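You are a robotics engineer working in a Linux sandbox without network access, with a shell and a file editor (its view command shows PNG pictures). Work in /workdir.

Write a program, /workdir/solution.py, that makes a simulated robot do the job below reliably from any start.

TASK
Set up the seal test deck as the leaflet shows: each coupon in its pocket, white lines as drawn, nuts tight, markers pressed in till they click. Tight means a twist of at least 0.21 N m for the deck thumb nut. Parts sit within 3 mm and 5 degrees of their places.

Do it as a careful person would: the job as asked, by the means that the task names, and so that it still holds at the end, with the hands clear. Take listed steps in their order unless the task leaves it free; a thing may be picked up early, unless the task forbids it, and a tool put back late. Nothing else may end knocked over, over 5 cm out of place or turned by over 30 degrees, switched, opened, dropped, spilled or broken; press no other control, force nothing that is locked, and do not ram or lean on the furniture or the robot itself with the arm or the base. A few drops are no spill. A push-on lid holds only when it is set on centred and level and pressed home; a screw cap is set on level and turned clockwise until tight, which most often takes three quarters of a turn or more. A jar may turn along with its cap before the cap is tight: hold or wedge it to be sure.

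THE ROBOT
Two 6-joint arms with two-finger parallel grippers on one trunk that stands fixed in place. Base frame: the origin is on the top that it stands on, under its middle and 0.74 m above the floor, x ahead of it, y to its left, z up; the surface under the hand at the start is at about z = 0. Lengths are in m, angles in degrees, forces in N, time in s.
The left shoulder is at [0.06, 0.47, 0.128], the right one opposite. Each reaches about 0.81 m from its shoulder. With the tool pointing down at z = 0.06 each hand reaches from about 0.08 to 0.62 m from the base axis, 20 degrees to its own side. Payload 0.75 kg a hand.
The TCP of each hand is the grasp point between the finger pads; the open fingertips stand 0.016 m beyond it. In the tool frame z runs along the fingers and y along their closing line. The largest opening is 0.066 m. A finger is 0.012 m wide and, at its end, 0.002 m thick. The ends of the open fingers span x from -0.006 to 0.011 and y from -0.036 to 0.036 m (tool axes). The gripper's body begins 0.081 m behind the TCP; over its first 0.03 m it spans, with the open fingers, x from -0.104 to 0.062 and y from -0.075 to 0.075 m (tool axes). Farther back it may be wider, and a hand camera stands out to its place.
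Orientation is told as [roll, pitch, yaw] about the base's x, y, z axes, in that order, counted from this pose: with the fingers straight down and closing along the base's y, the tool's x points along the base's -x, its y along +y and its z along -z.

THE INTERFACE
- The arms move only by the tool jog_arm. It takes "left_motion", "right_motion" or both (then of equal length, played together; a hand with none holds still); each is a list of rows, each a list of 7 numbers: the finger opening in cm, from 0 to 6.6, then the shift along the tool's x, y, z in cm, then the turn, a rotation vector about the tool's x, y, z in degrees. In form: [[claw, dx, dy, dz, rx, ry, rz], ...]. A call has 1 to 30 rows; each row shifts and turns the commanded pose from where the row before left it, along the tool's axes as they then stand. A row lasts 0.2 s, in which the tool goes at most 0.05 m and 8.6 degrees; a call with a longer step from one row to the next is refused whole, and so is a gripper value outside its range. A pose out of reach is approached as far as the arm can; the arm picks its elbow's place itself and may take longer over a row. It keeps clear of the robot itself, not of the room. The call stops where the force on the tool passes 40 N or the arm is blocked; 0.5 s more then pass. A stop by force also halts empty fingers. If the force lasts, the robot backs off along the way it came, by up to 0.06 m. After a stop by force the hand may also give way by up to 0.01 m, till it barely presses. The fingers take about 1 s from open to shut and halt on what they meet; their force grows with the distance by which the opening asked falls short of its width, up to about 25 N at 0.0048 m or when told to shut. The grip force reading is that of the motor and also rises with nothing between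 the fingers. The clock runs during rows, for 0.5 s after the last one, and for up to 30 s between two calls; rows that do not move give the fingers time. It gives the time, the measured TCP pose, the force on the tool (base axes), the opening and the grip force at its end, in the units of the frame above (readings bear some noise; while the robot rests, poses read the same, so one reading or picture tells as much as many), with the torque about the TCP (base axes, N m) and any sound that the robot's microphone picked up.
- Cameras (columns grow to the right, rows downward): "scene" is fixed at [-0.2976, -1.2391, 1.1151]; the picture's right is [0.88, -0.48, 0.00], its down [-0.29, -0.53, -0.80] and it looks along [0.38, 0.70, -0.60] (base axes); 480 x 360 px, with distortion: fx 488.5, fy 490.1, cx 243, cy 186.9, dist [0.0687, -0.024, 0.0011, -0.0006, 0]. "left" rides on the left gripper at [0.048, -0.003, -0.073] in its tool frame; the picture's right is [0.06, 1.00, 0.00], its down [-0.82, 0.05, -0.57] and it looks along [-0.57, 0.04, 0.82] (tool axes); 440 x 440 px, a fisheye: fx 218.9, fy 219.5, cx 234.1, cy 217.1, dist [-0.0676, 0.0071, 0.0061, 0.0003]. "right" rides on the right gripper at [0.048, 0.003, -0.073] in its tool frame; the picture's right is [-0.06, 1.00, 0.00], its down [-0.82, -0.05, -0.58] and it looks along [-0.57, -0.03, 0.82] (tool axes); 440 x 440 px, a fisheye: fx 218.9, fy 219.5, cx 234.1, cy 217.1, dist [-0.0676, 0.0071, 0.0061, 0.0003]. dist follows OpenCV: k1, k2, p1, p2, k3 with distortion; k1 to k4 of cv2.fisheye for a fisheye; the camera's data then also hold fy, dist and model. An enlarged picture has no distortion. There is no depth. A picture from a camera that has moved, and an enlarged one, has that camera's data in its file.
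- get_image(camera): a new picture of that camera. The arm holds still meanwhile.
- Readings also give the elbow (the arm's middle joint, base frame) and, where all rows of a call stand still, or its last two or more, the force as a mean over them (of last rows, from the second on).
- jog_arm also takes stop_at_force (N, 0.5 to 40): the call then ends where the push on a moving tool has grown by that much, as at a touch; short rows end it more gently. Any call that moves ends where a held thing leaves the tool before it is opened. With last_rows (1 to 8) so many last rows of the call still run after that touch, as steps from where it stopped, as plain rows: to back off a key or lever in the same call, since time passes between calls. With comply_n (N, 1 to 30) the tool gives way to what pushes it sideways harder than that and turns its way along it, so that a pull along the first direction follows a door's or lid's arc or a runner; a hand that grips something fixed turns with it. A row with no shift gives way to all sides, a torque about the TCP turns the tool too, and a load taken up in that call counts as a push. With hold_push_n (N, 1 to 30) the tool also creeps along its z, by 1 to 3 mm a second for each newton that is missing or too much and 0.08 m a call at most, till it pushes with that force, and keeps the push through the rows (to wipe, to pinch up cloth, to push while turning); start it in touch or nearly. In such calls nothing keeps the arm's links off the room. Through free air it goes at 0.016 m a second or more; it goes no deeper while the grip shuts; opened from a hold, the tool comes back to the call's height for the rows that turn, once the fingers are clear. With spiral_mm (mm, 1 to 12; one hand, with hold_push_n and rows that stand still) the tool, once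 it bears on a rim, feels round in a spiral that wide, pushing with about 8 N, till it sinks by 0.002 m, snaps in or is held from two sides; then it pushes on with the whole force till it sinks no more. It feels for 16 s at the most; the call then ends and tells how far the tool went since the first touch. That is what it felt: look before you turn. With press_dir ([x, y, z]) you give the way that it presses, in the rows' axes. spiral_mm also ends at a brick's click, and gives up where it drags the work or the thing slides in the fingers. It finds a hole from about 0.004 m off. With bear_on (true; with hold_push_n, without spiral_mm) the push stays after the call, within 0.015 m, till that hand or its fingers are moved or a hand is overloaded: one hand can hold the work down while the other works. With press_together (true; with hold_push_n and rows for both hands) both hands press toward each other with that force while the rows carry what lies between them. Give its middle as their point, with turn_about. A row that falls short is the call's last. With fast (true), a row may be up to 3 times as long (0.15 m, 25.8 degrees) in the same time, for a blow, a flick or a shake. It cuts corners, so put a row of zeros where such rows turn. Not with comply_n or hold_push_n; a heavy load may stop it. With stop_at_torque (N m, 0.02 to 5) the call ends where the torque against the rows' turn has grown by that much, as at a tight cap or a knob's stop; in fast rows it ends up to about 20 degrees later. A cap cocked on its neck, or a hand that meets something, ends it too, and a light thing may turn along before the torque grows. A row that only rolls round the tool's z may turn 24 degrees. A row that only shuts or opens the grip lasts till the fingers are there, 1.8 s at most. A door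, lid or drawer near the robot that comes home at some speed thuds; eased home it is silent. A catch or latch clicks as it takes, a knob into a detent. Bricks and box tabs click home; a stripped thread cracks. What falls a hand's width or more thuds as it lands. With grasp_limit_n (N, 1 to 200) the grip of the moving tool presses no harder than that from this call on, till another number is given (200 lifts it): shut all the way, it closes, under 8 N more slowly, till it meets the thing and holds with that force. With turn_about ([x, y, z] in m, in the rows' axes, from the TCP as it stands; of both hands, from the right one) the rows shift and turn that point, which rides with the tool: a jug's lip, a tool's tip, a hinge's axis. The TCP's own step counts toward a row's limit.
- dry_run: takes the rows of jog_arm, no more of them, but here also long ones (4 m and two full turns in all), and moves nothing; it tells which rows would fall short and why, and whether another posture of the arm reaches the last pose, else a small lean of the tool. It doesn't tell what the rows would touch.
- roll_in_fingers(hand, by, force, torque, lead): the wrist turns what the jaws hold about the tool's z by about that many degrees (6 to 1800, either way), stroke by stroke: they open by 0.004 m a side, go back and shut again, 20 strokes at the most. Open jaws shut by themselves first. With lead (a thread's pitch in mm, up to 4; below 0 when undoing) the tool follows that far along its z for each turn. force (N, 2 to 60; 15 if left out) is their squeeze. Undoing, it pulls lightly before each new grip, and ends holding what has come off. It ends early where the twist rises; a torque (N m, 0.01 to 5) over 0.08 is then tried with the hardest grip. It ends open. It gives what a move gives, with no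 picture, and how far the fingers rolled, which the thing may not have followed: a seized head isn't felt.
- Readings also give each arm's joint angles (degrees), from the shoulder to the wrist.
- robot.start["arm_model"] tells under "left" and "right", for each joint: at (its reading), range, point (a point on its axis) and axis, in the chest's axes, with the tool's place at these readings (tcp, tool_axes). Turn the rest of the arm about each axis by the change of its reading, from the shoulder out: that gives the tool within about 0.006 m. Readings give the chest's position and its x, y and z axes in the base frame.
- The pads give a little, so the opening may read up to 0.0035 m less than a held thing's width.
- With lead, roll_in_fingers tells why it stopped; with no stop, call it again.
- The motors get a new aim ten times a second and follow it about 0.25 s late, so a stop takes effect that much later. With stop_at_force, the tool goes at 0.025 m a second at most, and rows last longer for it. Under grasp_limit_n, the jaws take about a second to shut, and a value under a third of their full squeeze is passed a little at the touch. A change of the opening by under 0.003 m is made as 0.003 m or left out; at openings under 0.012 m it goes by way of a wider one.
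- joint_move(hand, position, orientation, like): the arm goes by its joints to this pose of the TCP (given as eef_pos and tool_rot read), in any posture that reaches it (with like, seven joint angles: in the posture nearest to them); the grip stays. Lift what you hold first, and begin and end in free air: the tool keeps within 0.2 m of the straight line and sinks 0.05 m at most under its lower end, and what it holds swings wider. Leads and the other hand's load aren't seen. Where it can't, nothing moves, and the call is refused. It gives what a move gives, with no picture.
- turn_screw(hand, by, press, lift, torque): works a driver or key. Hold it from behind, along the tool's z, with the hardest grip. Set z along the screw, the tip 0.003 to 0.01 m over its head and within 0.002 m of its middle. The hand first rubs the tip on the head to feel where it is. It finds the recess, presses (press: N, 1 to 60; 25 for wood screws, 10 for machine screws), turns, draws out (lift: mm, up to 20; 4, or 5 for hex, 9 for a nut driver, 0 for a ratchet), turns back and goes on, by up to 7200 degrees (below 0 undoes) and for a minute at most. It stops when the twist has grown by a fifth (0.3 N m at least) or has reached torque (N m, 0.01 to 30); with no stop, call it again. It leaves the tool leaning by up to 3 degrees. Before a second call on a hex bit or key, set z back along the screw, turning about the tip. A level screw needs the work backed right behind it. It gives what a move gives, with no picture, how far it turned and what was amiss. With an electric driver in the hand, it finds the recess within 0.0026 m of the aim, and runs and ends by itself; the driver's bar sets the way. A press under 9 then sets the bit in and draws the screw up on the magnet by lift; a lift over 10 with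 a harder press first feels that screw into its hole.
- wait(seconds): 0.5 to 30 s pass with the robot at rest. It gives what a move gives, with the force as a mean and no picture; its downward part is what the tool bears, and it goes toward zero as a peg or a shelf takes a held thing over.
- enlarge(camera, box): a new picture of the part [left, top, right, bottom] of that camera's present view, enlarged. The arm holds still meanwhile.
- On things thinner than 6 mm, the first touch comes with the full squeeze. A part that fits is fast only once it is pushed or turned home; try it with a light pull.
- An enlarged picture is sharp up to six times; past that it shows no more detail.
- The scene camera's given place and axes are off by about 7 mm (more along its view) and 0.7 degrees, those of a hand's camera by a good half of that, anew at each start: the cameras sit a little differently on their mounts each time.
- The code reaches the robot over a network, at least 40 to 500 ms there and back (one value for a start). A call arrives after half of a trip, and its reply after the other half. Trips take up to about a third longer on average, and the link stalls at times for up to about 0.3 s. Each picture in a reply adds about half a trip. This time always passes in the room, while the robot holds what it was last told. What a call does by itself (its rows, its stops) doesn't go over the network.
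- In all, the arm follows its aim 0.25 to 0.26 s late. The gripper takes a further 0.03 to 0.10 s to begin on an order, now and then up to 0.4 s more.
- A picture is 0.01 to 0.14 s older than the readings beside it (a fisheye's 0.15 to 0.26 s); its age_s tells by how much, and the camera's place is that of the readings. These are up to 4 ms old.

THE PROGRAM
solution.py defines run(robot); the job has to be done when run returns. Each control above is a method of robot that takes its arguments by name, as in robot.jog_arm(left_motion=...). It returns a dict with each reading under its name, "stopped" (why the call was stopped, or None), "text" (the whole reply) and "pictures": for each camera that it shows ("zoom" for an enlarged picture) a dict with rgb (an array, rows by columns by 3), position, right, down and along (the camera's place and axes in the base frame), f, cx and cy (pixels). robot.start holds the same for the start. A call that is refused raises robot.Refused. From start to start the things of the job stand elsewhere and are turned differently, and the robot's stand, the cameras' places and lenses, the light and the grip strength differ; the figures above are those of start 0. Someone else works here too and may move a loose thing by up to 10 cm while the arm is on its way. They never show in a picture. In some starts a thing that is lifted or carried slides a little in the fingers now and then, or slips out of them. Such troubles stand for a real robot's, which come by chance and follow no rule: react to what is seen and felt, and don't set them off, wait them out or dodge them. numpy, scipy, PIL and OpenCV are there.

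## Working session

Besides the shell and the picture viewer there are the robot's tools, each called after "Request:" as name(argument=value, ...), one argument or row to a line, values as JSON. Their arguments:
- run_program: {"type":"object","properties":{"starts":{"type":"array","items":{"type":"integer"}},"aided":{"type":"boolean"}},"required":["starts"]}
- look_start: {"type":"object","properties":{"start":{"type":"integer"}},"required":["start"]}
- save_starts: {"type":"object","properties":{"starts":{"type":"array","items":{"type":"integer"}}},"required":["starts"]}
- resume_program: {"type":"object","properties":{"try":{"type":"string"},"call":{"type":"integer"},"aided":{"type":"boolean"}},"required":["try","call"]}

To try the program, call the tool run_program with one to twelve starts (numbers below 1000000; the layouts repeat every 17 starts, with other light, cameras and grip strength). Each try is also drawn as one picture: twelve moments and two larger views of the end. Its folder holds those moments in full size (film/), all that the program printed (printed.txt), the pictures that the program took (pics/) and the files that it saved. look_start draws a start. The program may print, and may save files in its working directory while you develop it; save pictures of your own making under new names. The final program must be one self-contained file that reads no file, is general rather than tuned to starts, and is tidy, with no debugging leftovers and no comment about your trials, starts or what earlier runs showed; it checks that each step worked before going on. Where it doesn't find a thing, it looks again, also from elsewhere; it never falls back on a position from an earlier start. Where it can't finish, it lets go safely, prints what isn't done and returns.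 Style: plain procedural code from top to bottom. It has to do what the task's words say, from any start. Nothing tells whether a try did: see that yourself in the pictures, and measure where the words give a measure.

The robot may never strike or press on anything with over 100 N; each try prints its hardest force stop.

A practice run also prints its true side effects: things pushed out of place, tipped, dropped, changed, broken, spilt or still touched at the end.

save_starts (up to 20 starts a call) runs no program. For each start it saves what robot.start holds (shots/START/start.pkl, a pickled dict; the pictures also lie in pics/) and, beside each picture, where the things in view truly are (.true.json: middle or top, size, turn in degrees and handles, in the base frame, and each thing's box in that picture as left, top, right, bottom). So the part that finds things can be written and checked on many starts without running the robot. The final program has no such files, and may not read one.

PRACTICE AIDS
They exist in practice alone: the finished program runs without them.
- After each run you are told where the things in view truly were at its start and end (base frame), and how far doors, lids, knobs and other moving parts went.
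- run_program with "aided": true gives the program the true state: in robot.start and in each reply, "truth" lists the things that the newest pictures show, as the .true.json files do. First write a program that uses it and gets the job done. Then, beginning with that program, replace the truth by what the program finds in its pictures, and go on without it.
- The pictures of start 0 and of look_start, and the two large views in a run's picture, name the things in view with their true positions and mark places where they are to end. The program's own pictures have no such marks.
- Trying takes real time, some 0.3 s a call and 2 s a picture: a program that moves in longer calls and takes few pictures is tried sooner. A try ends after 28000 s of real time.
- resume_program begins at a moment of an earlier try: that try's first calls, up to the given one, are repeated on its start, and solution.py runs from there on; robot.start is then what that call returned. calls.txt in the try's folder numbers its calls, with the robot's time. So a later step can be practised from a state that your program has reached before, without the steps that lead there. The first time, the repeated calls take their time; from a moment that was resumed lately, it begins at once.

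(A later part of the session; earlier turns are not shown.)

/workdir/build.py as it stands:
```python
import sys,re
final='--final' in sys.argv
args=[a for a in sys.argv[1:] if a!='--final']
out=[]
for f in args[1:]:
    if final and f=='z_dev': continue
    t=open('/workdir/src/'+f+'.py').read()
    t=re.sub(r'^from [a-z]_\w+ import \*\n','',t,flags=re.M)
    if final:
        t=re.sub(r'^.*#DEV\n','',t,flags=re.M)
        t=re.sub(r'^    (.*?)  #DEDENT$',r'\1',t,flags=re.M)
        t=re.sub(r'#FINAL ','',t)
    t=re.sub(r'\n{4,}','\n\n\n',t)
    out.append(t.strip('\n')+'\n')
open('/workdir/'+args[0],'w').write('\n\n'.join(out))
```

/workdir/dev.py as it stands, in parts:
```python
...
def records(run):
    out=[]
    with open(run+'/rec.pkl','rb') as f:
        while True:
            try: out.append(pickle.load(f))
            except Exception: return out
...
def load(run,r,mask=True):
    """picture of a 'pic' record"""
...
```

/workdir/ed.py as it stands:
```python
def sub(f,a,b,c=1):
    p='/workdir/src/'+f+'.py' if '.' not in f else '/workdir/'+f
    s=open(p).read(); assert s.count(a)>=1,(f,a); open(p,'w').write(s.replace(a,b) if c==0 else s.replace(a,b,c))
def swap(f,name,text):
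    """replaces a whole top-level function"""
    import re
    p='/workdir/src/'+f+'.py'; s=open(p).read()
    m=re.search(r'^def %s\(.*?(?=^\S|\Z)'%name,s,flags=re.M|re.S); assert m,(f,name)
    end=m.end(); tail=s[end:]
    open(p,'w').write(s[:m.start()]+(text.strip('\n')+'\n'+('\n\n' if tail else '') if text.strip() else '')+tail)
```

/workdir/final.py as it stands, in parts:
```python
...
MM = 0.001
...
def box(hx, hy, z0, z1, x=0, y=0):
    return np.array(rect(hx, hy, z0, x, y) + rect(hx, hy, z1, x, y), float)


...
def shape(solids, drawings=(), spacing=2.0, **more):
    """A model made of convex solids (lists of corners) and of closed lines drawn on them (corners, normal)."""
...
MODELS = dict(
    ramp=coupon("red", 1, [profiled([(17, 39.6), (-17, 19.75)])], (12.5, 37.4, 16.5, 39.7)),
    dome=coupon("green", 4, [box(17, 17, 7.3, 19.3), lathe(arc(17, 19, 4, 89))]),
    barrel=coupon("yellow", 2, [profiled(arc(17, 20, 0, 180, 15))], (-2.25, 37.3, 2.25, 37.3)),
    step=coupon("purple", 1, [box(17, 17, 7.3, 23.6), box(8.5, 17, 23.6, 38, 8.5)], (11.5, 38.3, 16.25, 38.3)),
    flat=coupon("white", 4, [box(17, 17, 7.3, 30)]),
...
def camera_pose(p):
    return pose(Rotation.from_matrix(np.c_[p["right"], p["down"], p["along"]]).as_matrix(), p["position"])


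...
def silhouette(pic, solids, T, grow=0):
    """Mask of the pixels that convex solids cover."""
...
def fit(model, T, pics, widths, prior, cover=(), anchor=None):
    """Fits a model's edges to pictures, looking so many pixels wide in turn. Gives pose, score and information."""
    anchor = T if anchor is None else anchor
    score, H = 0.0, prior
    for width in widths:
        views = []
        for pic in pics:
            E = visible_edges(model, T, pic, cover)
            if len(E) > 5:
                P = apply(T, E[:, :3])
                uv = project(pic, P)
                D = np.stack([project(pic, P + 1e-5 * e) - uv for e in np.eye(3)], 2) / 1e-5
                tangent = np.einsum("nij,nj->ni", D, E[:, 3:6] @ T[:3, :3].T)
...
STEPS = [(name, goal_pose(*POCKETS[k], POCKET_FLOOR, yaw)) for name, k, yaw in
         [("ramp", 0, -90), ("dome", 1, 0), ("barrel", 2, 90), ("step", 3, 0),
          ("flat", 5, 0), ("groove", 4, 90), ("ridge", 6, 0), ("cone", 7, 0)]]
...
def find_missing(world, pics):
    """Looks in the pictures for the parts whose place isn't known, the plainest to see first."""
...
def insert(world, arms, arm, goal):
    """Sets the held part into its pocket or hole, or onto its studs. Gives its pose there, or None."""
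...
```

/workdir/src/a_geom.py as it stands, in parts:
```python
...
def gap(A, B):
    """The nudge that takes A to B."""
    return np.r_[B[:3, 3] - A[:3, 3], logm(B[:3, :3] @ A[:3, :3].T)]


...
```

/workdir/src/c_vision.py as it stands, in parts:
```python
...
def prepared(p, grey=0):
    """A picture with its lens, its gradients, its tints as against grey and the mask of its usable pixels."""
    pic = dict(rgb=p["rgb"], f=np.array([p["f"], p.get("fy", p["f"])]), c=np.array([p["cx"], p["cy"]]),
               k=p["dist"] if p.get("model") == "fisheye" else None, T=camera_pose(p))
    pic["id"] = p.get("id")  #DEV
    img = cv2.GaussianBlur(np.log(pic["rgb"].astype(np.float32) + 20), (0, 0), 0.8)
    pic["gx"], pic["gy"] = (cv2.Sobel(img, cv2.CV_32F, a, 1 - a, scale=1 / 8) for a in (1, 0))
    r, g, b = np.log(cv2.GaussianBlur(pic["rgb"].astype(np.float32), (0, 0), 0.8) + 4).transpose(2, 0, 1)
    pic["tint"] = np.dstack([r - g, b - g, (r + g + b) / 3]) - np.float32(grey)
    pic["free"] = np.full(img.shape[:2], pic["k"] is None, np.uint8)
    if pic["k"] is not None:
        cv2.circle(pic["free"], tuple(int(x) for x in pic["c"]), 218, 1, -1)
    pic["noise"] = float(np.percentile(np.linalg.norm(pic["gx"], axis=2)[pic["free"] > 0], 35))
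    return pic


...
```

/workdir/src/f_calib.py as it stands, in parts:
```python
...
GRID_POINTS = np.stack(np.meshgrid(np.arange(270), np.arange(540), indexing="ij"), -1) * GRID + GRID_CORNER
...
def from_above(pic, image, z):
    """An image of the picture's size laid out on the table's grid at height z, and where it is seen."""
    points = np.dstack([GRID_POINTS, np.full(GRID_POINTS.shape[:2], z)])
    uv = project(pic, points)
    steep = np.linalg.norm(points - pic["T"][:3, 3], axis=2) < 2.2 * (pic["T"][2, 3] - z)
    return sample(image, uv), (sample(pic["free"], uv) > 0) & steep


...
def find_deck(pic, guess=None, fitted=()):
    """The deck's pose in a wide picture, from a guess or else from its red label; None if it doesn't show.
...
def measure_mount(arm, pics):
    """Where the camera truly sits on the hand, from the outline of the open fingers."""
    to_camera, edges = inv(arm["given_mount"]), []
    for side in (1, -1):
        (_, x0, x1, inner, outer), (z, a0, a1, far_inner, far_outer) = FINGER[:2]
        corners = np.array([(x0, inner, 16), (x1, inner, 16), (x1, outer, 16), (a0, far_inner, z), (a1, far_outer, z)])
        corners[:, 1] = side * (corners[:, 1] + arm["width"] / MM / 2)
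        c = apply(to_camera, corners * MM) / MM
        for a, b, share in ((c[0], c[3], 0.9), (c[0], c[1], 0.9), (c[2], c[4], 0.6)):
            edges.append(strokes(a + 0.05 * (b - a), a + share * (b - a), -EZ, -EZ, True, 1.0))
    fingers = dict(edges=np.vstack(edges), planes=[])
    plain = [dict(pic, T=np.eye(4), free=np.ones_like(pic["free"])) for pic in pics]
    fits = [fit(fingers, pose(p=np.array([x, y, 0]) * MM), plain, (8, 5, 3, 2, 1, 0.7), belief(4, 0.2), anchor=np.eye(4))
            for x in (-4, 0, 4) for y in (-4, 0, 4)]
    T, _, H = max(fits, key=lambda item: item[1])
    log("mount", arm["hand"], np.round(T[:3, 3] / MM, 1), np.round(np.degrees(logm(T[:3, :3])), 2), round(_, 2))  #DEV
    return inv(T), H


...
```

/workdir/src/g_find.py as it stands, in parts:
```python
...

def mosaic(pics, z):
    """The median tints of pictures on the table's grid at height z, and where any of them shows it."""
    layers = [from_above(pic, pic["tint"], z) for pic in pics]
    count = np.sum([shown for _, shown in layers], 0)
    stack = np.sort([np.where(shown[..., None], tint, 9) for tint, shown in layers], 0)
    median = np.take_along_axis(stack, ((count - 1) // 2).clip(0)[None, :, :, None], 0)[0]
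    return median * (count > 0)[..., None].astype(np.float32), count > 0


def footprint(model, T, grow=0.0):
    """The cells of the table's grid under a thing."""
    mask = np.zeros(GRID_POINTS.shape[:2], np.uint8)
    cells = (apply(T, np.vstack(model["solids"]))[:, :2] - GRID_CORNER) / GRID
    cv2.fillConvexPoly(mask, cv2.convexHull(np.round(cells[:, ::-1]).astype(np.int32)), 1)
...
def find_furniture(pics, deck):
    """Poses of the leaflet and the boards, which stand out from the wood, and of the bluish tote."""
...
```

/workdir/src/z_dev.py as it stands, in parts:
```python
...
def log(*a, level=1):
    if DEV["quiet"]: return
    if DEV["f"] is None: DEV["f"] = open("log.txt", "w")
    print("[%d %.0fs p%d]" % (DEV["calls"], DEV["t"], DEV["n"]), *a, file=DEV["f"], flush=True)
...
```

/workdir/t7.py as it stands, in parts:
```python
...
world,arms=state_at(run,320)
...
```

```bash
cd /workdir; for s in 85 89; do echo == $s; ls -la runs/033_start$s | head -20; cat runs/033_start$s/printed.txt | tail -30; tail -8 runs/033_start$s/calls.txt | cut -c1-250; ls -la --time-style=full-iso runs/033_start$s/pics | tail -3; done; for s in 80 81 82 83 84 86 87 88 90 91; do echo $s $(wc -c < runs/033_start$s/printed.txt) $(cat runs/033_start$s/printed.txt | head -3); done; df -h /workdir /tmp; free -m; du -sh runs
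```

```text
== 85
total 1468
drwxr-xr-x  4 agent agent    4096 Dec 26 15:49 .
drwxr-xr-x 99 agent agent    4096 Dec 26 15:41 ..
-rw-r--r--  1 agent agent    3490 Jan  1  1970 calls.txt
drwxr-xr-x  2 agent agent    4096 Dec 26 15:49 film
-rw-r--r--  1 agent agent 1385651 Jan  1  1970 film.png
drwxr-xr-x  2 agent agent    4096 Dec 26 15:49 pics
-rw-r--r--  1 agent agent       0 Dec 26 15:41 printed.txt
-rw-r--r--  1 agent agent   90779 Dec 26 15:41 solution.py
171 326.6 s jog_arm
172 327.8 s jog_arm
173 329.7 s jog_arm
174 331.4 s jog_arm
175 333.4 s jog_arm
176 337.8 s jog_arm
177 338.0 s get_image
178 338.7 s enlarge
-rw-r--r-- 1 agent agent 243184 1970-01-01 00:00:00.000000000 +0000 208_left.png
-rw-r--r-- 1 agent agent    195 1970-01-01 00:00:00.000000000 +0000 210_zoom.json
-rw-r--r-- 1 agent agent 215933 1970-01-01 00:00:00.000000000 +0000 210_zoom.png
== 89
total 1452
drwxr-xr-x  4 agent agent    4096 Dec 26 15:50 .
drwxr-xr-x 99 agent agent    4096 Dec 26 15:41 ..
-rw-r--r--  1 agent agent    5172 Jan  1  1970 calls.txt
drwxr-xr-x  2 agent agent    4096 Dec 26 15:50 film
-rw-r--r--  1 agent agent 1358931 Jan  1  1970 film.png
drwxr-xr-x  2 agent agent   12288 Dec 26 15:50 pics
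-rw-r--r--  1 agent agent       0 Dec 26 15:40 printed.txt
-rw-r--r--  1 agent agent   90779 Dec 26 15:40 solution.py
253 469.4 s get_image
254 472.7 s jog_arm
255 472.9 s get_image
256 476.0 s jog_arm
257 476.2 s get_image
258 481.1 s jog_arm
259 481.2 s get_image
260 487.5 s jog_arm
-rw-r--r-- 1 agent agent 257662 1970-01-01 00:00:00.000000000 +0000 296_right.png
-rw-r--r-- 1 agent agent    278 1970-01-01 00:00:00.000000000 +0000 298_right.json
-rw-r--r-- 1 agent agent 261427 1970-01-01 00:00:00.000000000 +0000 298_right.png
80 0
81 0
82 0
83 0
84 0
86 0
87 0
88 0
90 0
91 0
Filesystem      Size  Used Avail Use% Mounted on
/dev/vda        252G  4.8G   77G   6% /
/dev/vda        252G  4.8G   77G   6% /
               total        used        free      shared  buff/cache   available
Mem:            3984         348        3621          13         241        3635
Swap:              0           0           0
3.3G	runs
```

View /workdir/runs/033_start89/film.png

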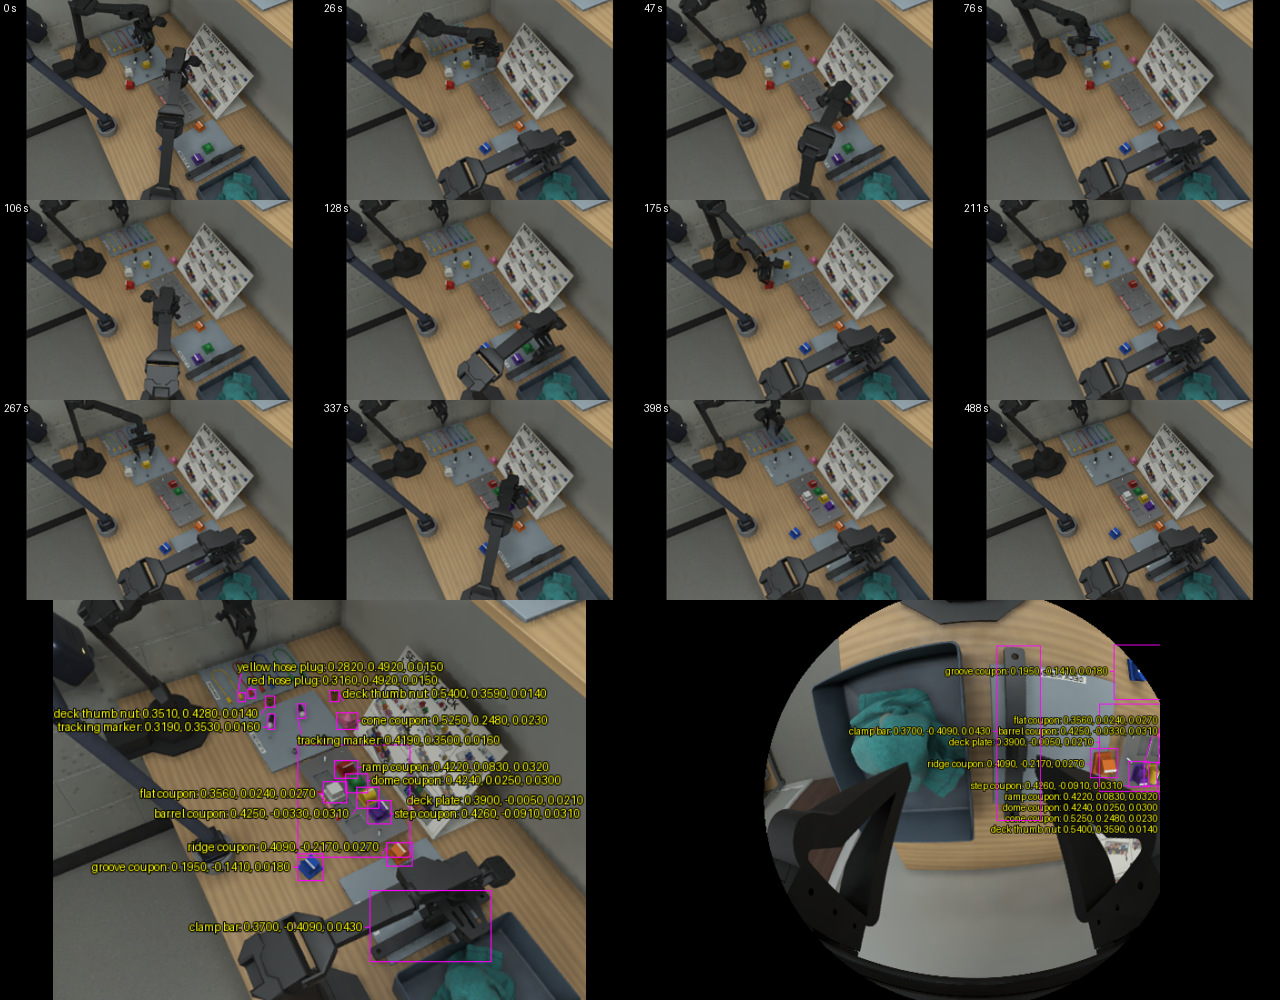

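```bash
cd /workdir; grep -n -E "\"gx\"|\"gy\"|\"tint\"|\"noise\"|\"grey\"|prepared\(" src/*.py dev.py | cut -c1-210; for f in t10 t11 t12 t13 t14 t15 t16; do echo "--- $f"; head -c 900 $f.py; echo; done; cat dev.py; cat ed.py
```

```text
src/c_vision.py:8:def prepared(p, grey=0):
src/c_vision.py:14:    pic["gx"], pic["gy"] = (cv2.Sobel(img, cv2.CV_32F, a, 1 - a, scale=1 / 8) for a in (1, 0))
src/c_vision.py:16:    pic["tint"] = np.dstack([r - g, b - g, (r + g + b) / 3]) - np.float32(grey)
src/c_vision.py:20:    pic["noise"] = float(np.percentile(np.linalg.norm(pic["gx"], axis=2)[pic["free"] > 0], 35))
src/c_vision.py:124:    gx, gy = (sum(sample(pic[g], line + k * tangent[:, None]) for k in (-1.5, 0, 1.5)) / 3 for g in ("gx", "gy"))
src/c_vision.py:130:    strength = np.where(peak, b - 1.5 * along[:, 1:-1] - 1.5 * pic["noise"], 0).clip(0)
src/d_arm.py:170:    pic = prepared(arm["robot"].get_image(camera=arm["hand"])["pictures"][arm["hand"]], arm["grey"])
src/d_arm.py:187:    pic = prepared(reply["pictures"]["zoom"], arm["grey"])
src/f_calib.py:161:        grey = np.median(np.vstack([pic["tint"][silhouette(pic, [box(55, 160, 17, 18, 10) * MM], deck) & pic["free"] > 0]
src/f_calib.py:163:        arm["grey"] = arm["grey"] + grey
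src/f_calib.py:165:            pic["tint"] -= grey
src/g_find.py:28:    layers = [from_above(pic, pic["tint"], z) for pic in pics]
src/g_find.py:97:        crop = dict(pic, c=pic["c"] - [u0, v0], **{key: pic[key][v0:v1, u0:u1] for key in ("rgb", "gx", "gy", "tint", "free")})
src/g_find.py:99:            usual = np.percentile(crop["tint"][..., 2][crop["free"] > 0], 60)
src/g_find.py:100:            crop["like"] = likeness(crop["tint"], model["colour"], usual).astype(np.float32)
src/g_find.py:136:        lighter = sample(pic["tint"], uv)[:, 2] - np.median(pic["tint"][..., 2][inside & free])
dev.py:21:    pic=CV.prepared(p); pic['Tread']=pic['T']; pic['T']=r['T']; pic['q']=r['q']; pic['hand']=r['hand']; pic['tool']=r['tool']; pic['width']=r['width']
--- t10
from dev import *
from d_arm import *
import glob
rows={}
for run in sorted(sum([glob.glob('runs/%s*'%a) for a in sys.argv[1:]],[])):
    R=records(run); C={r['call']:r for r in R if r['kind']=='call'}
    S=[r for r in R if r['kind']=='state' and r['step'].endswith(' in') and not r['step'].startswith('nut')]
    for s in S:
        c=s['call']; h=[h for h,a in s['arms'].items() if a['held'] is not None][0]
        P0=read_pose(C[c]['reply'],h); out=[]
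        k=c+1
        while C[k]['args'].get(h+'_motion',[[0]])[0][0]<6.59 and k<c+8:
            out.append((inv(P0)@read_pose(C[k]['reply'],h))[1,3]/MM); k+=1
        room=(C[c+1]['reply'][h+'_gripper_width']-C[c]['reply'][h+'_gripper_width'])/2/MM
        name=s['step'].split()[0]
        rows.setdefault(name if name in('marker','bar') else 'coupon',[]).append((run[-2:],name,h[0],round(room,1),np.round(out,1).tolist()))
for k,v in rows.
--- t11
from dev import *
from m_main import *
ims=[];lab=[]
for run in sorted(glob.glob('runs/021*')+glob.glob('runs/023*')+glob.glob('runs/025*')):
    R=records(run); S=[r for r in R if r['kind']=='state'][0]; L=S['world']['furniture']['leaflet']@pose(rot(EY,20),-EX*0.0965)
    best=None
    g=np.stack(np.meshgrid(np.linspace(0.21,-0.21,420),np.linspace(0.282,0,282)),-1)
    P=apply(L,np.dstack([0*g[...,0],g[...,0],g[...,1]]))
    for r in [r for r in R if r['kind']=='pic' and r['k'] is not None and r['id']<60]:
        eye=r['T'][:3,3]; c=P[141,210]
        s=angle(c-eye,r['T'][:3,2])+0.3*angle(c-eye,L[:3,0])+100*np.linalg.norm(c-eye)
        if best is None or s<best[0]: best=(s,r)
    pic=load(run,best[1]); im=sample(pic['rgb'],project(pic,P))[:,:,::-1]
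    ims.append(np.clip(im*min(2.5,255/np.percentile(im,98)),0,255).astype(np.uint8)); lab.append(run[-2:])
mont(ims,4,'v/a.png',1,lab)

--- t12
"""carry heights: replays the first travel of each held part offline"""
from dev import *
from m_main import *
import e_ways, copy
cases=[]
for run in sorted(sum([glob.glob('runs/%s*'%a) for a in sys.argv[1:]],[])):
    R=records(run); C={r['call']:r for r in R if r['kind']=='call'}
    for s in [r for r in R if r['kind']=='state' and r['step'].endswith(' held')]:
        w,arms=s['world'],s['arms']
        for p in w['parts']: p['model']=MODELS[p['name']]
        arm=[a for a in arms.values() if a['held'] is not None][0]
        k=arm['held']['part']; arm['held']['part']=w['parts'][k]; arm['held']['model']=w['parts'][k]['model']
        goal=STEPS[sum(p['done'] for p in w['parts'])][1]
        T,cost=best_hold(w,arm,w['deck']@goal)
        cases.append((run[-2:],s['call'],w,arm,lifted(arm,T,INSERTS[arm['held']['model']['kind']][1])))
pickle.dump(cases,open('carry.pkl','wb'))

--- t13
from dev import *
from m_main import *
import e_ways
cases=pickle.load(open('carry.pkl','rb'))
got=[]
def fake(arm,way,speed=0.03,**k): got.append(way); return True
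e_ways.follow=fake
H=[]
for run,call,w,arm,T in cases:
    got.clear(); blocks=obstacles(w); t0=time.time(); e_ways.travel(arm,T,blocks); dt=time.time()-t0; way=got[0]
    way=np.vstack([np.linspace(a,b,2+int(np.abs(b-a).max()/4)) for a,b in zip(way,way[1:])])
    P=np.array([fk(arm,q)[:3,3] for q in way]); H.append(P[:,2].max())
    if P[:,2].max()>0.15:
        load=apply(arm['held']['in_tool'],arm['held']['model']['edges'][::12,:3]); out=[]
        for h in (0.08,0.12,0.16,0.2):
            a,b=raised(arm,tool(arm),h),raised(arm,T,h)
            c=np.array([clearances(arm,q,arm['width'],blocks,load) for q in np.linspace(a,b,30)])
            i,j=np.unravel_index(c.argmin(),c.shape); out.append('%d@%d:%d'%(j,i,c.min()/MM))

--- t14
from dev import *
from m_main import *
import e_ways
cases=pickle.load(open('carry.pkl','rb'))
got=[]
def fake(arm,way,speed=0.03,**k): got.append(way); return True
e_ways.follow=fake
H=[]
for run,call,w,arm,T in cases:
    got.clear(); blocks=obstacles(w); t0=time.time(); e_ways.travel(arm,T,blocks); dt=time.time()-t0; way=got[0]
    way=np.vstack([np.linspace(a,b,2+int(np.abs(b-a).max()/2)) for a,b in zip(way,way[1:])])
    P=np.array([fk(arm,q)[:3,3] for q in way])
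    load=apply(arm['held']['in_tool'],arm['held']['model']['edges'][::12,:3])
    mid=(np.linalg.norm(P[:,:2]-P[0,:2],axis=1)>0.03)&(np.linalg.norm(P[:,:2]-P[-1,:2],axis=1)>0.03)
    if mid.any():
        c=np.array([clearances(arm,q,arm['width'],blocks,load) for q in way[mid]])
        H.append((P[:,2].max(),c[:,0].min(),c[:,1:14].min(),c[:,14:].min(),dt,P[mid,0].min(),np.linalg.norm(np.diff(P,axis=0),axis=1).sum()))
     
--- t15
from t3 import *
def one(k):
    rng=np.random.default_rng(k); run=RUNS[k%len(RUNS)]
    world,arms=world_of(run); step=k%8
    for n,g in STEPS[:step+1]:
        goal=world['deck']@g
        part=[p for p in world['parts'] if p['name']==n and not p['done']][0]
        part['T']=goal; part['done']=True
    part['done']=False; part['T']=None; model=part['model']; blocks=np.array(obstacles(world))
    for _ in range(500):
        spot=np.array([rng.uniform(0.05,0.6),rng.uniform(-0.45,0.45),0])
        rests=[d for d in model['rests'] if d[2]>-0.9]; down=rests[rng.integers(len(rests))]
        R=rot(EZ,rng.uniform(0,360))@swing(down,-EZ)
        g=ground(world,spot)
        T=pose(R,np.r_[(spot-R@model['middle'])[:2],g-(model['hull']@R[2]).min()])
        if max(ground(world,p) for p in apply(T,model['hull']))>g or g>0.012: continue
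        if distances(apply(T,model['edges'][::4,:3])+EZ*0.
--- t16
from dev import *
from m_main import *
run='runs/031_start64'; R=records(run)
world,arms=state_at(run,140)
# name, pictures of the search, picture whose fit is right
cases=[('ramp',(5,20),66),('ramp',(27,42),66),('ramp',(49,64),66),('ramp',(65,65),66),('ramp',(67,67),66),('ramp',(69,69),66),('ramp',(71,71),66),('ramp',(79,79),66),
('dome',(95,110),112),('dome',(111,111),112),('barrel',(127,142),144),('barrel',(143,143),144),('step',(161,176),186),('step',(177,177),186),('step',(179,179),186),('step',(181,181),186),('step',(183,183),186),('step',(185,185),186),
('flat',(201,216),218),('flat',(217,217),218),('flat',(221,236),238),('flat',(237,237),238),('flat',(241,241),242),('groove',(257,272),276),('groove',(273,273),276),('groove',(275,275),276),
('ridge',(291,306),308),('ridge',(307,307),308),('ridge',(311,311),314),('ridge',(313,313),314),('cone',(325,340),342),('cone',(341,341),342)]
import sys,pickle,time,json,glob,os
sys.path.insert(0,'/workdir/src')
import numpy as np, cv2
from mont import mont
np.set_printoptions(precision=4,suppress=True,linewidth=220)
import z_dev, c_vision as CV, d_arm
z_dev.tool=d_arm.tool; z_dev.DEV['quiet']=True
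def records(run):
    out=[]
    with open(run+'/rec.pkl','rb') as f:
        while True:
            try: out.append(pickle.load(f))
            except Exception: return out
_files={}; _off={}
def load(run,r,mask=True):
    """picture of a 'pic' record"""
    if run not in _files: _files[run]=sorted([f for f in glob.glob(run+'/pics/*.png') if not os.path.basename(f).startswith('000_')],key=lambda f:int(os.path.basename(f).split('_')[0]))
    if run not in _off: _off[run]=len(_files[run])-max(x['id'] for x in records(run) if x['kind']=='pic') if not glob.glob(run+'/pics/000_*') else 0
    f=_files[run][r['id']-1+_off[run]]; p=json.load(open(f[:-3]+'json')); p['rgb']=cv2.imread(f)[:,:,::-1].copy(); p['id']=r['id']
    if 'dist' in p: p['dist']=np.array(p['dist'])
    pic=CV.prepared(p); pic['Tread']=pic['T']; pic['T']=r['T']; pic['q']=r['q']; pic['hand']=r['hand']; pic['tool']=r['tool']; pic['width']=r['width']
    if mask: CV.mask_hand(pic,r['tool'],r['width'])
    return pic
def overlay(pic,items=(),scale=1,flip=True,cover=()):
    im=cv2.resize(pic['rgb'][:,:,::-1].copy(),None,fx=scale,fy=scale,interpolation=cv2.INTER_CUBIC)
    g=255/max(np.percentile(im,99),60); im=np.clip(im*min(g,2.5),0,255).astype(np.uint8)
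    for k,(m,T) in enumerate(items):
        E=CV.visible_edges(m,T,pic,cover)
        if len(E)==0: continue
        for u in CV.project(pic,CV.apply(T,E[:,:3])):
            u=(u+0.5)*scale-0.5
            cv2.circle(im,(int(round(u[0]*16)),int(round(u[1]*16))),12,[(255,255,0),(0,255,0),(255,0,255),(0,255,255)][k%4],-1,cv2.LINE_AA,4)
    return cv2.rotate(im,cv2.ROTATE_180) if flip else im
def state_at(run,call):
    """world and arms as last saved before this call"""
    import b_shapes as B
    r=[r for r in records(run) if r['kind']=='state' and r['call']<=call][-1]
    for p in r['world']['parts']: p['model']=B.MODELS[p['name']]
    return r['world'],r['arms']
def pics_in(run,a,b,arms):
    out=[load(run,r) for r in records(run) if r['kind']=='pic' and a<=r['id']<=b]
    for p in out: p['tint']-=np.float32(arms[p['hand']]['grey'])
    return out
def sub(f,a,b,c=1):
    p='/workdir/src/'+f+'.py' if '.' not in f else '/workdir/'+f
    s=open(p).read(); assert s.count(a)>=1,(f,a); open(p,'w').write(s.replace(a,b) if c==0 else s.replace(a,b,c))
def swap(f,name,text):
    """replaces a whole top-level function"""
    import re
    p='/workdir/src/'+f+'.py'; s=open(p).read()
    m=re.search(r'^def %s\(.*?(?=^\S|\Z)'%name,s,flags=re.M|re.S); assert m,(f,name)
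    end=m.end(); tail=s[end:]
    open(p,'w').write(s[:m.start()]+(text.strip('\n')+'\n'+('\n\n' if tail else '') if text.strip() else '')+tail)
```

```bash
cd /workdir; export OMP_NUM_THREADS=1 OPENBLAS_NUM_THREADS=1
cat > t17.py <<'P'
"""survey offline: memory and results"""
from dev import *
from m_main import *
import resource
out={}
for run in sys.argv[2:]:
    run='runs/'+run; R=records(run); S=[r for r in R if r['kind']=='state'][0]; arms=S['arms']
    rs=[r for r in R if r['kind']=='pic' and r['k'] is not None][:30]; del R
    pics=[]
    for r in rs:
        p=load(run,r); g=np.float32(arms[p['hand']]['grey'])
        if 'tint' in p: p['tint']-=g
        else: p['grey']=g
        pics.append(p)
    parts=[dict(name=n,model=MODELS[n],T=None,pics=[],in_hand=False,done=False,doubts=np.zeros(3)) for n,_ in STEPS]
    w=dict(deck=S['world']['deck'],furniture=None,parts=parts); t0=time.time()
    w['furniture']=find_furniture(pics,w['deck']); find_missing(w,pics); d=find_deck(pics[0])
    out[run]=[p['T'] for p in parts]+list(w['furniture'].values())+[d]
    print(run,len(pics),'%.1f s'%(time.time()-t0),'peak MB',resource.getrusage(resource.RUSAGE_SELF).ru_maxrss//1024); del pics,w,parts,p
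pickle.dump(out,open(sys.argv[1],'wb'))
P
python3 t17.py /tmp/old.pkl 032_start71 032_start72 032_start73 032_start74
python3 - <<'P'
from ed import *
swap('c_vision','prepared','''
def prepared(p, grey=0):
    """A picture with its lens, its camera's grey, the mask of its usable pixels and its grain."""
    pic = dict(rgb=p["rgb"], f=np.array([p["f"], p.get("fy", p["f"])]), c=np.array([p["cx"], p["cy"]]),
               k=p["dist"] if p.get("model") == "fisheye" else None, T=camera_pose(p), grey=grey)
    pic["free"] = np.full(pic["rgb"].shape[:2], pic["k"] is None, np.uint8)
    if pic["k"] is not None:
        cv2.circle(pic["free"], tuple(int(x) for x in pic["c"]), 218, 1, -1)
    pic["noise"] = float(np.percentile(np.linalg.norm(developed(pic)["gx"], axis=2)[pic["free"] > 0], 35))
    return pic


def developed(pic):
    """The picture with its gradients and its tints as against grey. These take much memory, so they are made when needed."""
    if "tint" in pic:
        return pic
    rgb = pic["rgb"].astype(np.float32)
    img = cv2.GaussianBlur(np.log(rgb + 20), (0, 0), 0.8)
    gx, gy = (cv2.Sobel(img, cv2.CV_32F, a, 1 - a, scale=1 / 8) for a in (1, 0))
    r, g, b = np.log(cv2.GaussianBlur(rgb, (0, 0), 0.8) + 4).transpose(2, 0, 1)
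    return dict(pic, gx=gx, gy=gy, tint=np.dstack([r - g, b - g, (r + g + b) / 3]) - np.float32(pic["grey"]))
''')
sub('c_vision','''    score, H = 0.0, prior
    for width in widths:''','''    pics = [developed(pic) for pic in pics]
    score, H = 0.0, prior
    for width in widths:''')
sub('f_calib','''plain = [dict(pic, T=np.eye(4), free=np.ones_like(pic["free"])) for pic in pics]''','''plain = [dict(developed(pic), T=np.eye(4), free=np.ones_like(pic["free"])) for pic in pics]''')
sub('f_calib','''        grey = np.median(np.vstack([pic["tint"][silhouette(pic, [box(55, 160, 17, 18, 10) * MM], deck) & pic["free"] > 0]
                                    for pic in pics[hand]]), 0)
        arm["grey"] = arm["grey"] + grey
        for pic in pics[hand]:
            pic["tint"] -= grey
''','''        tints = [developed(pic)["tint"][silhouette(pic, [box(55, 160, 17, 18, 10) * MM], deck) & pic["free"] > 0]
                 for pic in pics[hand]]
        arm["grey"] = arm["grey"] + np.median(np.vstack(tints), 0)
        for pic in pics[hand]:
            pic["grey"] = arm["grey"]
''')
swap('g_find','mosaic','''
def mosaic(pics, z):
    """The median tints of pictures on the table's grid at height z, and where any of them shows it."""
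    stack = np.full((len(pics), *GRID_POINTS.shape[:2], 3), np.inf, np.float32)
    for layer, pic in zip(stack, pics):
        tint, shown = from_above(pic, developed(pic)["tint"], z)
        layer[shown] = tint[shown]
    stack.sort(0)
    count = np.isfinite(stack[..., 0]).sum(0)
    median = np.take_along_axis(stack, ((count - 1) // 2).clip(0)[None, :, :, None], 0)[0]
    median[count == 0] = 0
    return median, count > 0
''')
sub('g_find','''        crop = dict(pic, c=pic["c"] - [u0, v0], **{key: pic[key][v0:v1, u0:u1] for key in ("rgb", "gx", "gy", "tint", "free")})
        if crop["free"].sum() > 100:
''','''        if pic["free"][v0:v1, u0:u1].sum() > 100:
            layers = {key: developed_pic[key][v0:v1, u0:u1] for key in ("rgb", "gx", "gy", "tint", "free")}
''') if False else None
P
grep -n "def cropped" -A14 src/g_find.py; grep -n "def find_deck" -A24 src/f_calib.py
```

```text
runs/032_start71 30 18.5 s peak MB 535
runs/032_start72 30 17.7 s peak MB 538
runs/032_start73 30 17.7 s peak MB 540
runs/032_start74 30 16.8 s peak MB 540
95:def cropped(model, place, pics):
96-    """Pictures cut down to a part at this place, with the likeness of its colour and how far that can be trusted."""
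97-    crops, trust = [], 0.4 if model["colour"] == "white" else dict(coupon=0.75, nut=0.4, marker=0.4, bar=0.15)[model["kind"]]
98-    for pic in pics:
99-        uv = project(pic, place + box(1, 1, -1, 1) * (np.ptp(model["hull"], axis=0).max() / 2 + 0.02))
100-        (u0, v0), (u1, v1) = (np.clip(p, 0, pic["free"].shape[::-1]).astype(int) for p in (uv.min(0), uv.max(0)))
101-        crop = dict(pic, c=pic["c"] - [u0, v0], **{key: pic[key][v0:v1, u0:u1] for key in ("rgb", "gx", "gy", "tint", "free")})
102-        if crop["free"].sum() > 100:
103-            usual = np.percentile(crop["tint"][..., 2][crop["free"] > 0], 60)
104-            crop["like"] = likeness(crop["tint"], model["colour"], usual).astype(np.float32)
105-            crops.append(dict(crop, trust=trust))
106-    return crops
107-
108-
109-def showing(model, place, pics, cover, count):
48:def find_deck(pic, guess=None, fitted=()):
49-    """The deck's pose in a wide picture, from a guess or else from its red label; None if it doesn't show.
50-    The parts on it are given as model and pose in its frame."""
51-    def cover(T):
52-        return [(model, T @ place) for model, place in fitted]
53-
54-    def best_of(starts, widths):
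55-        fits = [fit(DECK, T, [pic], widths, belief(15, 4), cover(T))[:2] for T in starts]
56-        fits = [(T, score) for T, score in fits if T[2, 2] > 0.975 and len(visible_edges(DECK, T, pic)) > 350]
57-        return max(fits, key=lambda item: item[1], default=(starts[0], 0))
58-
59-    T, score = (None, 0) if guess is None else best_of([guess], (8, 5, 3, 1.5, 1))
60-    if score < 0.47:
61-        r, g, b = np.log(pic["rgb"].astype(np.float32) + 8).transpose(2, 0, 1)
62-        labels = strips(*from_above(pic, (r - g - np.abs(g - b)).clip(-0.1, 0.6), DECK_TOP * MM), 0.11, 0.012, 2)
63-        starts = [label @ pose(rot(EZ, turn)) @ pose(p=-EX * LABEL_X * MM) for label in labels for turn in (90, -90)]
64-        T, _ = best_of(starts + ([] if T is None else [T]), (8, 5, 3, 1.5))
65-        T, score = best_of([T] + [T @ pose(rot(axis, 3)) for axis in (EX, -EX, EY, -EY)], (5, 3, 1.5, 1))
66-    seen("deck", T, [pic], score)  #DEV
67-    return T if score > 0.35 else None
68-
69-
70-def measure_mount(arm, pics):
71-    """Where the camera truly sits on the hand, from the outline of the open fingers."""
72-    to_camera, edges = inv(arm["given_mount"]), []
```

```bash
cd /workdir; export OMP_NUM_THREADS=1 OPENBLAS_NUM_THREADS=1
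python3 - <<'P'
from ed import *
sub('g_find','''        crop = dict(pic, c=pic["c"] - [u0, v0], **{key: pic[key][v0:v1, u0:u1] for key in ("rgb", "gx", "gy", "tint", "free")})
        if crop["free"].sum() > 100:
''','''        layers = {key: pic[key][v0:v1, u0:u1] for key in ("rgb", "gx", "gy", "tint", "free") if key in pic}
        if layers["free"].sum() > 100:
            crop = developed(dict(pic, c=pic["c"] - [u0, v0], **layers))
''')
sub('dev.py',"""p['tint']-=np.float32(arms[p['hand']]['grey'])""","""p['grey']=np.float32(arms[p['hand']]['grey'])""")
P
python3 t17.py /tmp/new.pkl 032_start71 032_start72 032_start73 032_start74
python3 - <<'P'
import pickle,sys; sys.path.insert(0,'src')
from a_geom import *
a,b=[pickle.load(open('/tmp/%s.pkl'%n,'rb')) for n in('old','new')]
for k in a:
    print(k,[None if A is None or B is None else (round(np.linalg.norm(gap(A,B)[:3])*1e3,2),round(np.degrees(np.linalg.norm(gap(A,B)[3:])),1)) for A,B in zip(a[k],b[k])])
P
grep -n -E "\"tint\"|\"gx\"" src/*.py | cut -c1-170; cat src/z_dev.py | sed -n 1,60p; python3 -c "
import resource,sys; sys.path.insert(0,'src')
import numpy,cv2; print(resource.getrusage(0).ru_maxrss//1024)
import m_main; print(resource.getrusage(0).ru_maxrss//1024)"
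```

```text
src/c_vision.py:15:    pic["noise"] = float(np.percentile(np.linalg.norm(developed(pic)["gx"], axis=2)[pic["free"] > 0], 35))
src/c_vision.py:21:    if "tint" in pic:
src/c_vision.py:130:    gx, gy = (sum(sample(pic[g], line + k * tangent[:, None]) for k in (-1.5, 0, 1.5)) / 3 for g in ("gx", "gy"))
src/f_calib.py:161:        tints = [developed(pic)["tint"][silhouette(pic, [box(55, 160, 17, 18, 10) * MM], deck) & pic["free"] > 0]
src/g_find.py:30:        tint, shown = from_above(pic, developed(pic)["tint"], z)
src/g_find.py:101:        layers = {key: pic[key][v0:v1, u0:u1] for key in ("rgb", "gx", "gy", "tint", "free") if key in pic}
src/g_find.py:104:            usual = np.percentile(crop["tint"][..., 2][crop["free"] > 0], 60)
src/g_find.py:105:            crop["like"] = likeness(crop["tint"], model["colour"], usual).astype(np.float32)
src/g_find.py:141:        lighter = sample(pic["tint"], uv)[:, 2] - np.median(pic["tint"][..., 2][inside & free])
from a_geom import *
import pickle, time
DEV = dict(n=0, calls=0, t=0.0, rec=[], f=None, t0=time.time(), quiet=False)
def log(*a, level=1):
    if DEV["quiet"]: return
    if DEV["f"] is None: DEV["f"] = open("log.txt", "w")
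    print("[%d %.0fs p%d]" % (DEV["calls"], DEV["t"], DEV["n"]), *a, file=DEV["f"], flush=True)
def remarks(reply):
    return [l for l in reply["text"].split("\n") if not l.startswith(("t:", "left_", "right_", "chest", "left joints", "right joints", "stops so far"))]
def keep(kind, **k):
    if DEV["quiet"]: return
    with open("rec.pkl", "ab") as f: pickle.dump(dict(kind=kind, n=DEV["n"], call=DEV["calls"], **k), f)
def tag(pic, arm):
    keep("pic", id=pic["id"], hand=arm["hand"], T=pic["T"], q=pic["q"], tool=tool(arm), width=arm["width"], f=pic["f"], c=pic["c"], k=pic["k"])
def seen(name, T, pics, score):
    keep("seen", name=name, T=T, ids=[p["id"] for p in pics], score=score)
class Spy:
    def __init__(self, robot):
        self.r, self.start, self.Refused = robot, robot.start, robot.Refused
    def __getattr__(self, name):
        def call(**k):
            reply = getattr(self.r, name)(**k)
            DEV["calls"] += 1
            DEV["t"] = reply.get("t", DEV["t"])
            for p in (reply.get("pictures") or {}).values():
                DEV["n"] += 1
                p["id"] = DEV["n"]
            if name not in ("get_image", "enlarge"):
                keep("call", name=name, args=k, reply={a: b for a, b in reply.items() if a != "pictures"})
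                if name != "dry_run" and remarks(reply): log("   >", name, remarks(reply))
            elif reply.get("truth"): keep("truth", truth=reply["truth"])
            return reply
        return call
RESUME = None
def save_state(world, arms, step):
    parts = [dict({k: v for k, v in p.items() if k != "model"}, pics=[]) for p in world["parts"]]
    A = {h: {k: v for k, v in a.items() if k != "robot"} for h, a in arms.items()}
    for a in A.values():
        if a["held"] is not None:
            a["held"] = dict(a["held"], model=None, part=[k for k, p in enumerate(world["parts"]) if p is a["held"]["part"]][0])
    keep("state", world=dict(world, parts=parts), arms=A, step=step)
def load_state(robot, MODELS, GRASPS):
    import base64
    r = pickle.loads(base64.b64decode(RESUME))
    world, arms = r["world"], r["arms"]
    DEV["calls"] = r["call"]
    for p in world["parts"]:
        p["model"] = MODELS[p["name"]]
        p.setdefault("pics", []); p.setdefault("tight", p["done"])
        if len(p["doubts"]) != 2 * len(GRASPS[p["model"]["kind"]]): p["doubts"] = np.zeros(2 * len(GRASPS[p["model"]["kind"]]))
    for a in arms.values():
        a["robot"] = robot
        if a["held"] is not None:
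            a["held"]["part"] = world["parts"][a["held"]["part"]]
            a["held"]["model"] = a["held"]["part"]["model"]
    return world, arms
42
91Traceback (most recent call last):
  File "/workdir/t17.py", line 17, in <module>
    w['furniture']=find_furniture(pics,w['deck']); find_missing(w,pics); d=find_deck(pics[0])
                                                                           ~~~~~~~~~^^^^^^^^^
  File "/workdir/src/f_calib.py", line 66, in find_deck
    seen("deck", T, [pic], score)  #DEV
    ~~~~^^^^^^^^^^^^^^^^^^^^^^^^^
  File "/workdir/src/z_dev.py", line 16, in seen
    keep("seen", name=name, T=T, ids=[p["id"] for p in pics], score=score)
                                      ~^^^^^^
KeyError: 'id'
Traceback (most recent call last):
  File "<stdin>", line 3, in <module>
FileNotFoundError: [Errno 2] No such file or directory: '/tmp/new.pkl'
```

```bash
cd /workdir; export OMP_NUM_THREADS=1 OPENBLAS_NUM_THREADS=1; grep -n DEV old/src_1540/c_vision.py
python3 - <<'P'
from ed import *
sub('c_vision','''    pic["free"] = np.full(pic["rgb"].shape[:2]''','''    pic["id"] = p.get("id")  #DEV
    pic["free"] = np.full(pic["rgb"].shape[:2]''')
P
python3 t17.py /tmp/new.pkl 032_start71 032_start72 032_start73 032_start74
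python3 - <<'P'
import pickle,sys; sys.path.insert(0,'src')
from a_geom import *
a,b=[pickle.load(open('/tmp/%s.pkl'%n,'rb')) for n in('old','new')]
for k in a:
    print(k,' '.join('None' if A is None or B is None else '%.2f/%.1f'%(np.linalg.norm(gap(A,B)[:3])*1e3,np.degrees(np.linalg.norm(gap(A,B)[3:]))) for A,B in zip(a[k],b[k])))
P
```

```text
12:    pic["id"] = p.get("id")  #DEV
runs/032_start71 30 19.7 s peak MB 202
runs/032_start72 30 18.9 s peak MB 212
runs/032_start73 30 18.5 s peak MB 212
runs/032_start74 30 18.1 s peak MB 212
runs/032_start71 0.00/0.0 0.00/0.0 0.00/0.0 0.00/0.0 0.00/0.0 0.00/0.0 0.00/0.0 0.00/0.0 0.00/0.0 0.00/0.0 None 0.00/0.0 0.00/0.0 0.00/0.0 0.00/0.0 0.00/0.0 0.00/0.0 0.00/0.0 0.00/0.0
runs/032_start72 None 0.00/0.0 0.00/0.0 0.00/0.0 0.00/0.0 None 0.00/0.0 0.22/0.5 0.08/0.0 0.00/0.0 0.00/0.0 0.00/0.0 0.00/0.0 0.00/0.0 0.00/0.0 0.00/0.0 0.00/0.0 0.00/0.0 0.00/0.0
runs/032_start73 0.00/0.0 0.00/0.0 0.00/0.0 0.00/0.0 0.00/0.0 0.00/0.0 0.00/0.0 0.00/0.0 0.00/0.0 0.00/0.0 0.00/0.0 0.00/0.0 None 0.00/0.0 0.00/0.0 0.00/0.0 0.00/0.0 0.00/0.0 0.00/0.0
runs/032_start74 0.00/0.0 0.00/0.0 0.00/0.0 0.00/0.0 0.00/0.0 0.00/0.0 0.00/0.0 0.00/0.0 0.00/0.0 0.00/0.0 0.02/0.0 0.00/0.0 0.04/0.0 0.00/0.0 0.00/0.0 0.00/0.0 0.00/0.0 0.00/0.0 None
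```

```bash
cd /workdir; export OMP_NUM_THREADS=1 OPENBLAS_NUM_THREADS=1
python3 - <<'P'
import pickle
a,b=[pickle.load(open('/tmp/%s.pkl'%n,'rb')) for n in('old','new')]
for k in a: print(k,[(i,A is None,B is None) for i,(A,B) in enumerate(zip(a[k],b[k])) if A is None or B is None])
P
python3 build.py --final solution.py a_geom z_dev b_shapes c_vision d_arm e_ways f_calib g_find h_plan i_survey j_move k_fit m_main; diff final.py solution.py; awk 'length>132' solution.py | wc -l; python3 -c "import solution"
cat > /tmp/mem.sh <<'P'
#!/bin/bash
while true; do echo $(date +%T) $(free -m | awk '/Mem/{print $3}') $(ps -eo rss,comm --sort=-rss | awk '/python/{printf "%d ", $1/1024}'); sleep 10; done
P
chmod +x /tmp/mem.sh; nohup setsid timeout 3600 /tmp/mem.sh > /tmp/mem.log 2>&1 &
```

```text
runs/032_start71 [(10, True, True)]
runs/032_start72 [(0, True, True), (5, True, True)]
runs/032_start73 [(12, True, True)]
runs/032_start74 [(18, True, True)]
248c248
<     """A picture with its lens, its gradients, its tints as against grey and the mask of its usable pixels."""
---
>     """A picture with its lens, its camera's grey, the mask of its usable pixels and its grain."""
250,255c250,251
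<                k=p["dist"] if p.get("model") == "fisheye" else None, T=camera_pose(p))
<     img = cv2.GaussianBlur(np.log(pic["rgb"].astype(np.float32) + 20), (0, 0), 0.8)
<     pic["gx"], pic["gy"] = (cv2.Sobel(img, cv2.CV_32F, a, 1 - a, scale=1 / 8) for a in (1, 0))
<     r, g, b = np.log(cv2.GaussianBlur(pic["rgb"].astype(np.float32), (0, 0), 0.8) + 4).transpose(2, 0, 1)
<     pic["tint"] = np.dstack([r - g, b - g, (r + g + b) / 3]) - np.float32(grey)
<     pic["free"] = np.full(img.shape[:2], pic["k"] is None, np.uint8)
---
>                k=p["dist"] if p.get("model") == "fisheye" else None, T=camera_pose(p), grey=grey)
>     pic["free"] = np.full(pic["rgb"].shape[:2], pic["k"] is None, np.uint8)
258c254
<     pic["noise"] = float(np.percentile(np.linalg.norm(pic["gx"], axis=2)[pic["free"] > 0], 35))
---
>     pic["noise"] = float(np.percentile(np.linalg.norm(developed(pic)["gx"], axis=2)[pic["free"] > 0], 35))
261a258,268
> def developed(pic):
>     """The picture with its gradients and its tints as against grey. These take much memory, so they are made when needed."""
>     if "tint" in pic:
>         return pic
>     rgb = pic["rgb"].astype(np.float32)
>     img = cv2.GaussianBlur(np.log(rgb + 20), (0, 0), 0.8)
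>     gx, gy = (cv2.Sobel(img, cv2.CV_32F, a, 1 - a, scale=1 / 8) for a in (1, 0))
>     r, g, b = np.log(cv2.GaussianBlur(rgb, (0, 0), 0.8) + 4).transpose(2, 0, 1)
>     return dict(pic, gx=gx, gy=gy, tint=np.dstack([r - g, b - g, (r + g + b) / 3]) - np.float32(pic["grey"]))
> 
> 
388a396
>     pics = [developed(pic) for pic in pics]
803c811
<     plain = [dict(pic, T=np.eye(4), free=np.ones_like(pic["free"])) for pic in pics]
---
>     plain = [dict(developed(pic), T=np.eye(4), free=np.ones_like(pic["free"])) for pic in pics]
881,883c889,891
<         grey = np.median(np.vstack([pic["tint"][silhouette(pic, [box(55, 160, 17, 18, 10) * MM], deck) & pic["free"] > 0]
<                                     for pic in pics[hand]]), 0)
<         arm["grey"] = arm["grey"] + grey
---
>         tints = [developed(pic)["tint"][silhouette(pic, [box(55, 160, 17, 18, 10) * MM], deck) & pic["free"] > 0]
>                  for pic in pics[hand]]
>         arm["grey"] = arm["grey"] + np.median(np.vstack(tints), 0)
885c893
<             pic["tint"] -= grey
---
>             pic["grey"] = arm["grey"]
915,917c923,928
<     layers = [from_above(pic, pic["tint"], z) for pic in pics]
<     count = np.sum([shown for _, shown in layers], 0)
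<     stack = np.sort([np.where(shown[..., None], tint, 9) for tint, shown in layers], 0)
---
>     stack = np.full((len(pics), *GRID_POINTS.shape[:2], 3), np.inf, np.float32)
>     for layer, pic in zip(stack, pics):
>         tint, shown = from_above(pic, developed(pic)["tint"], z)
>         layer[shown] = tint[shown]
>     stack.sort(0)
>     count = np.isfinite(stack[..., 0]).sum(0)
919c930,931
<     return median * (count > 0)[..., None].astype(np.float32), count > 0
---
>     median[count == 0] = 0
>     return median, count > 0
984,985c996,998
<         crop = dict(pic, c=pic["c"] - [u0, v0], **{key: pic[key][v0:v1, u0:u1] for key in ("rgb", "gx", "gy", "tint", "free")})
<         if crop["free"].sum() > 100:
---
>         layers = {key: pic[key][v0:v1, u0:u1] for key in ("rgb", "gx", "gy", "tint", "free") if key in pic}
>         if layers["free"].sum() > 100:
>             crop = developed(dict(pic, c=pic["c"] - [u0, v0], **layers))
0
```

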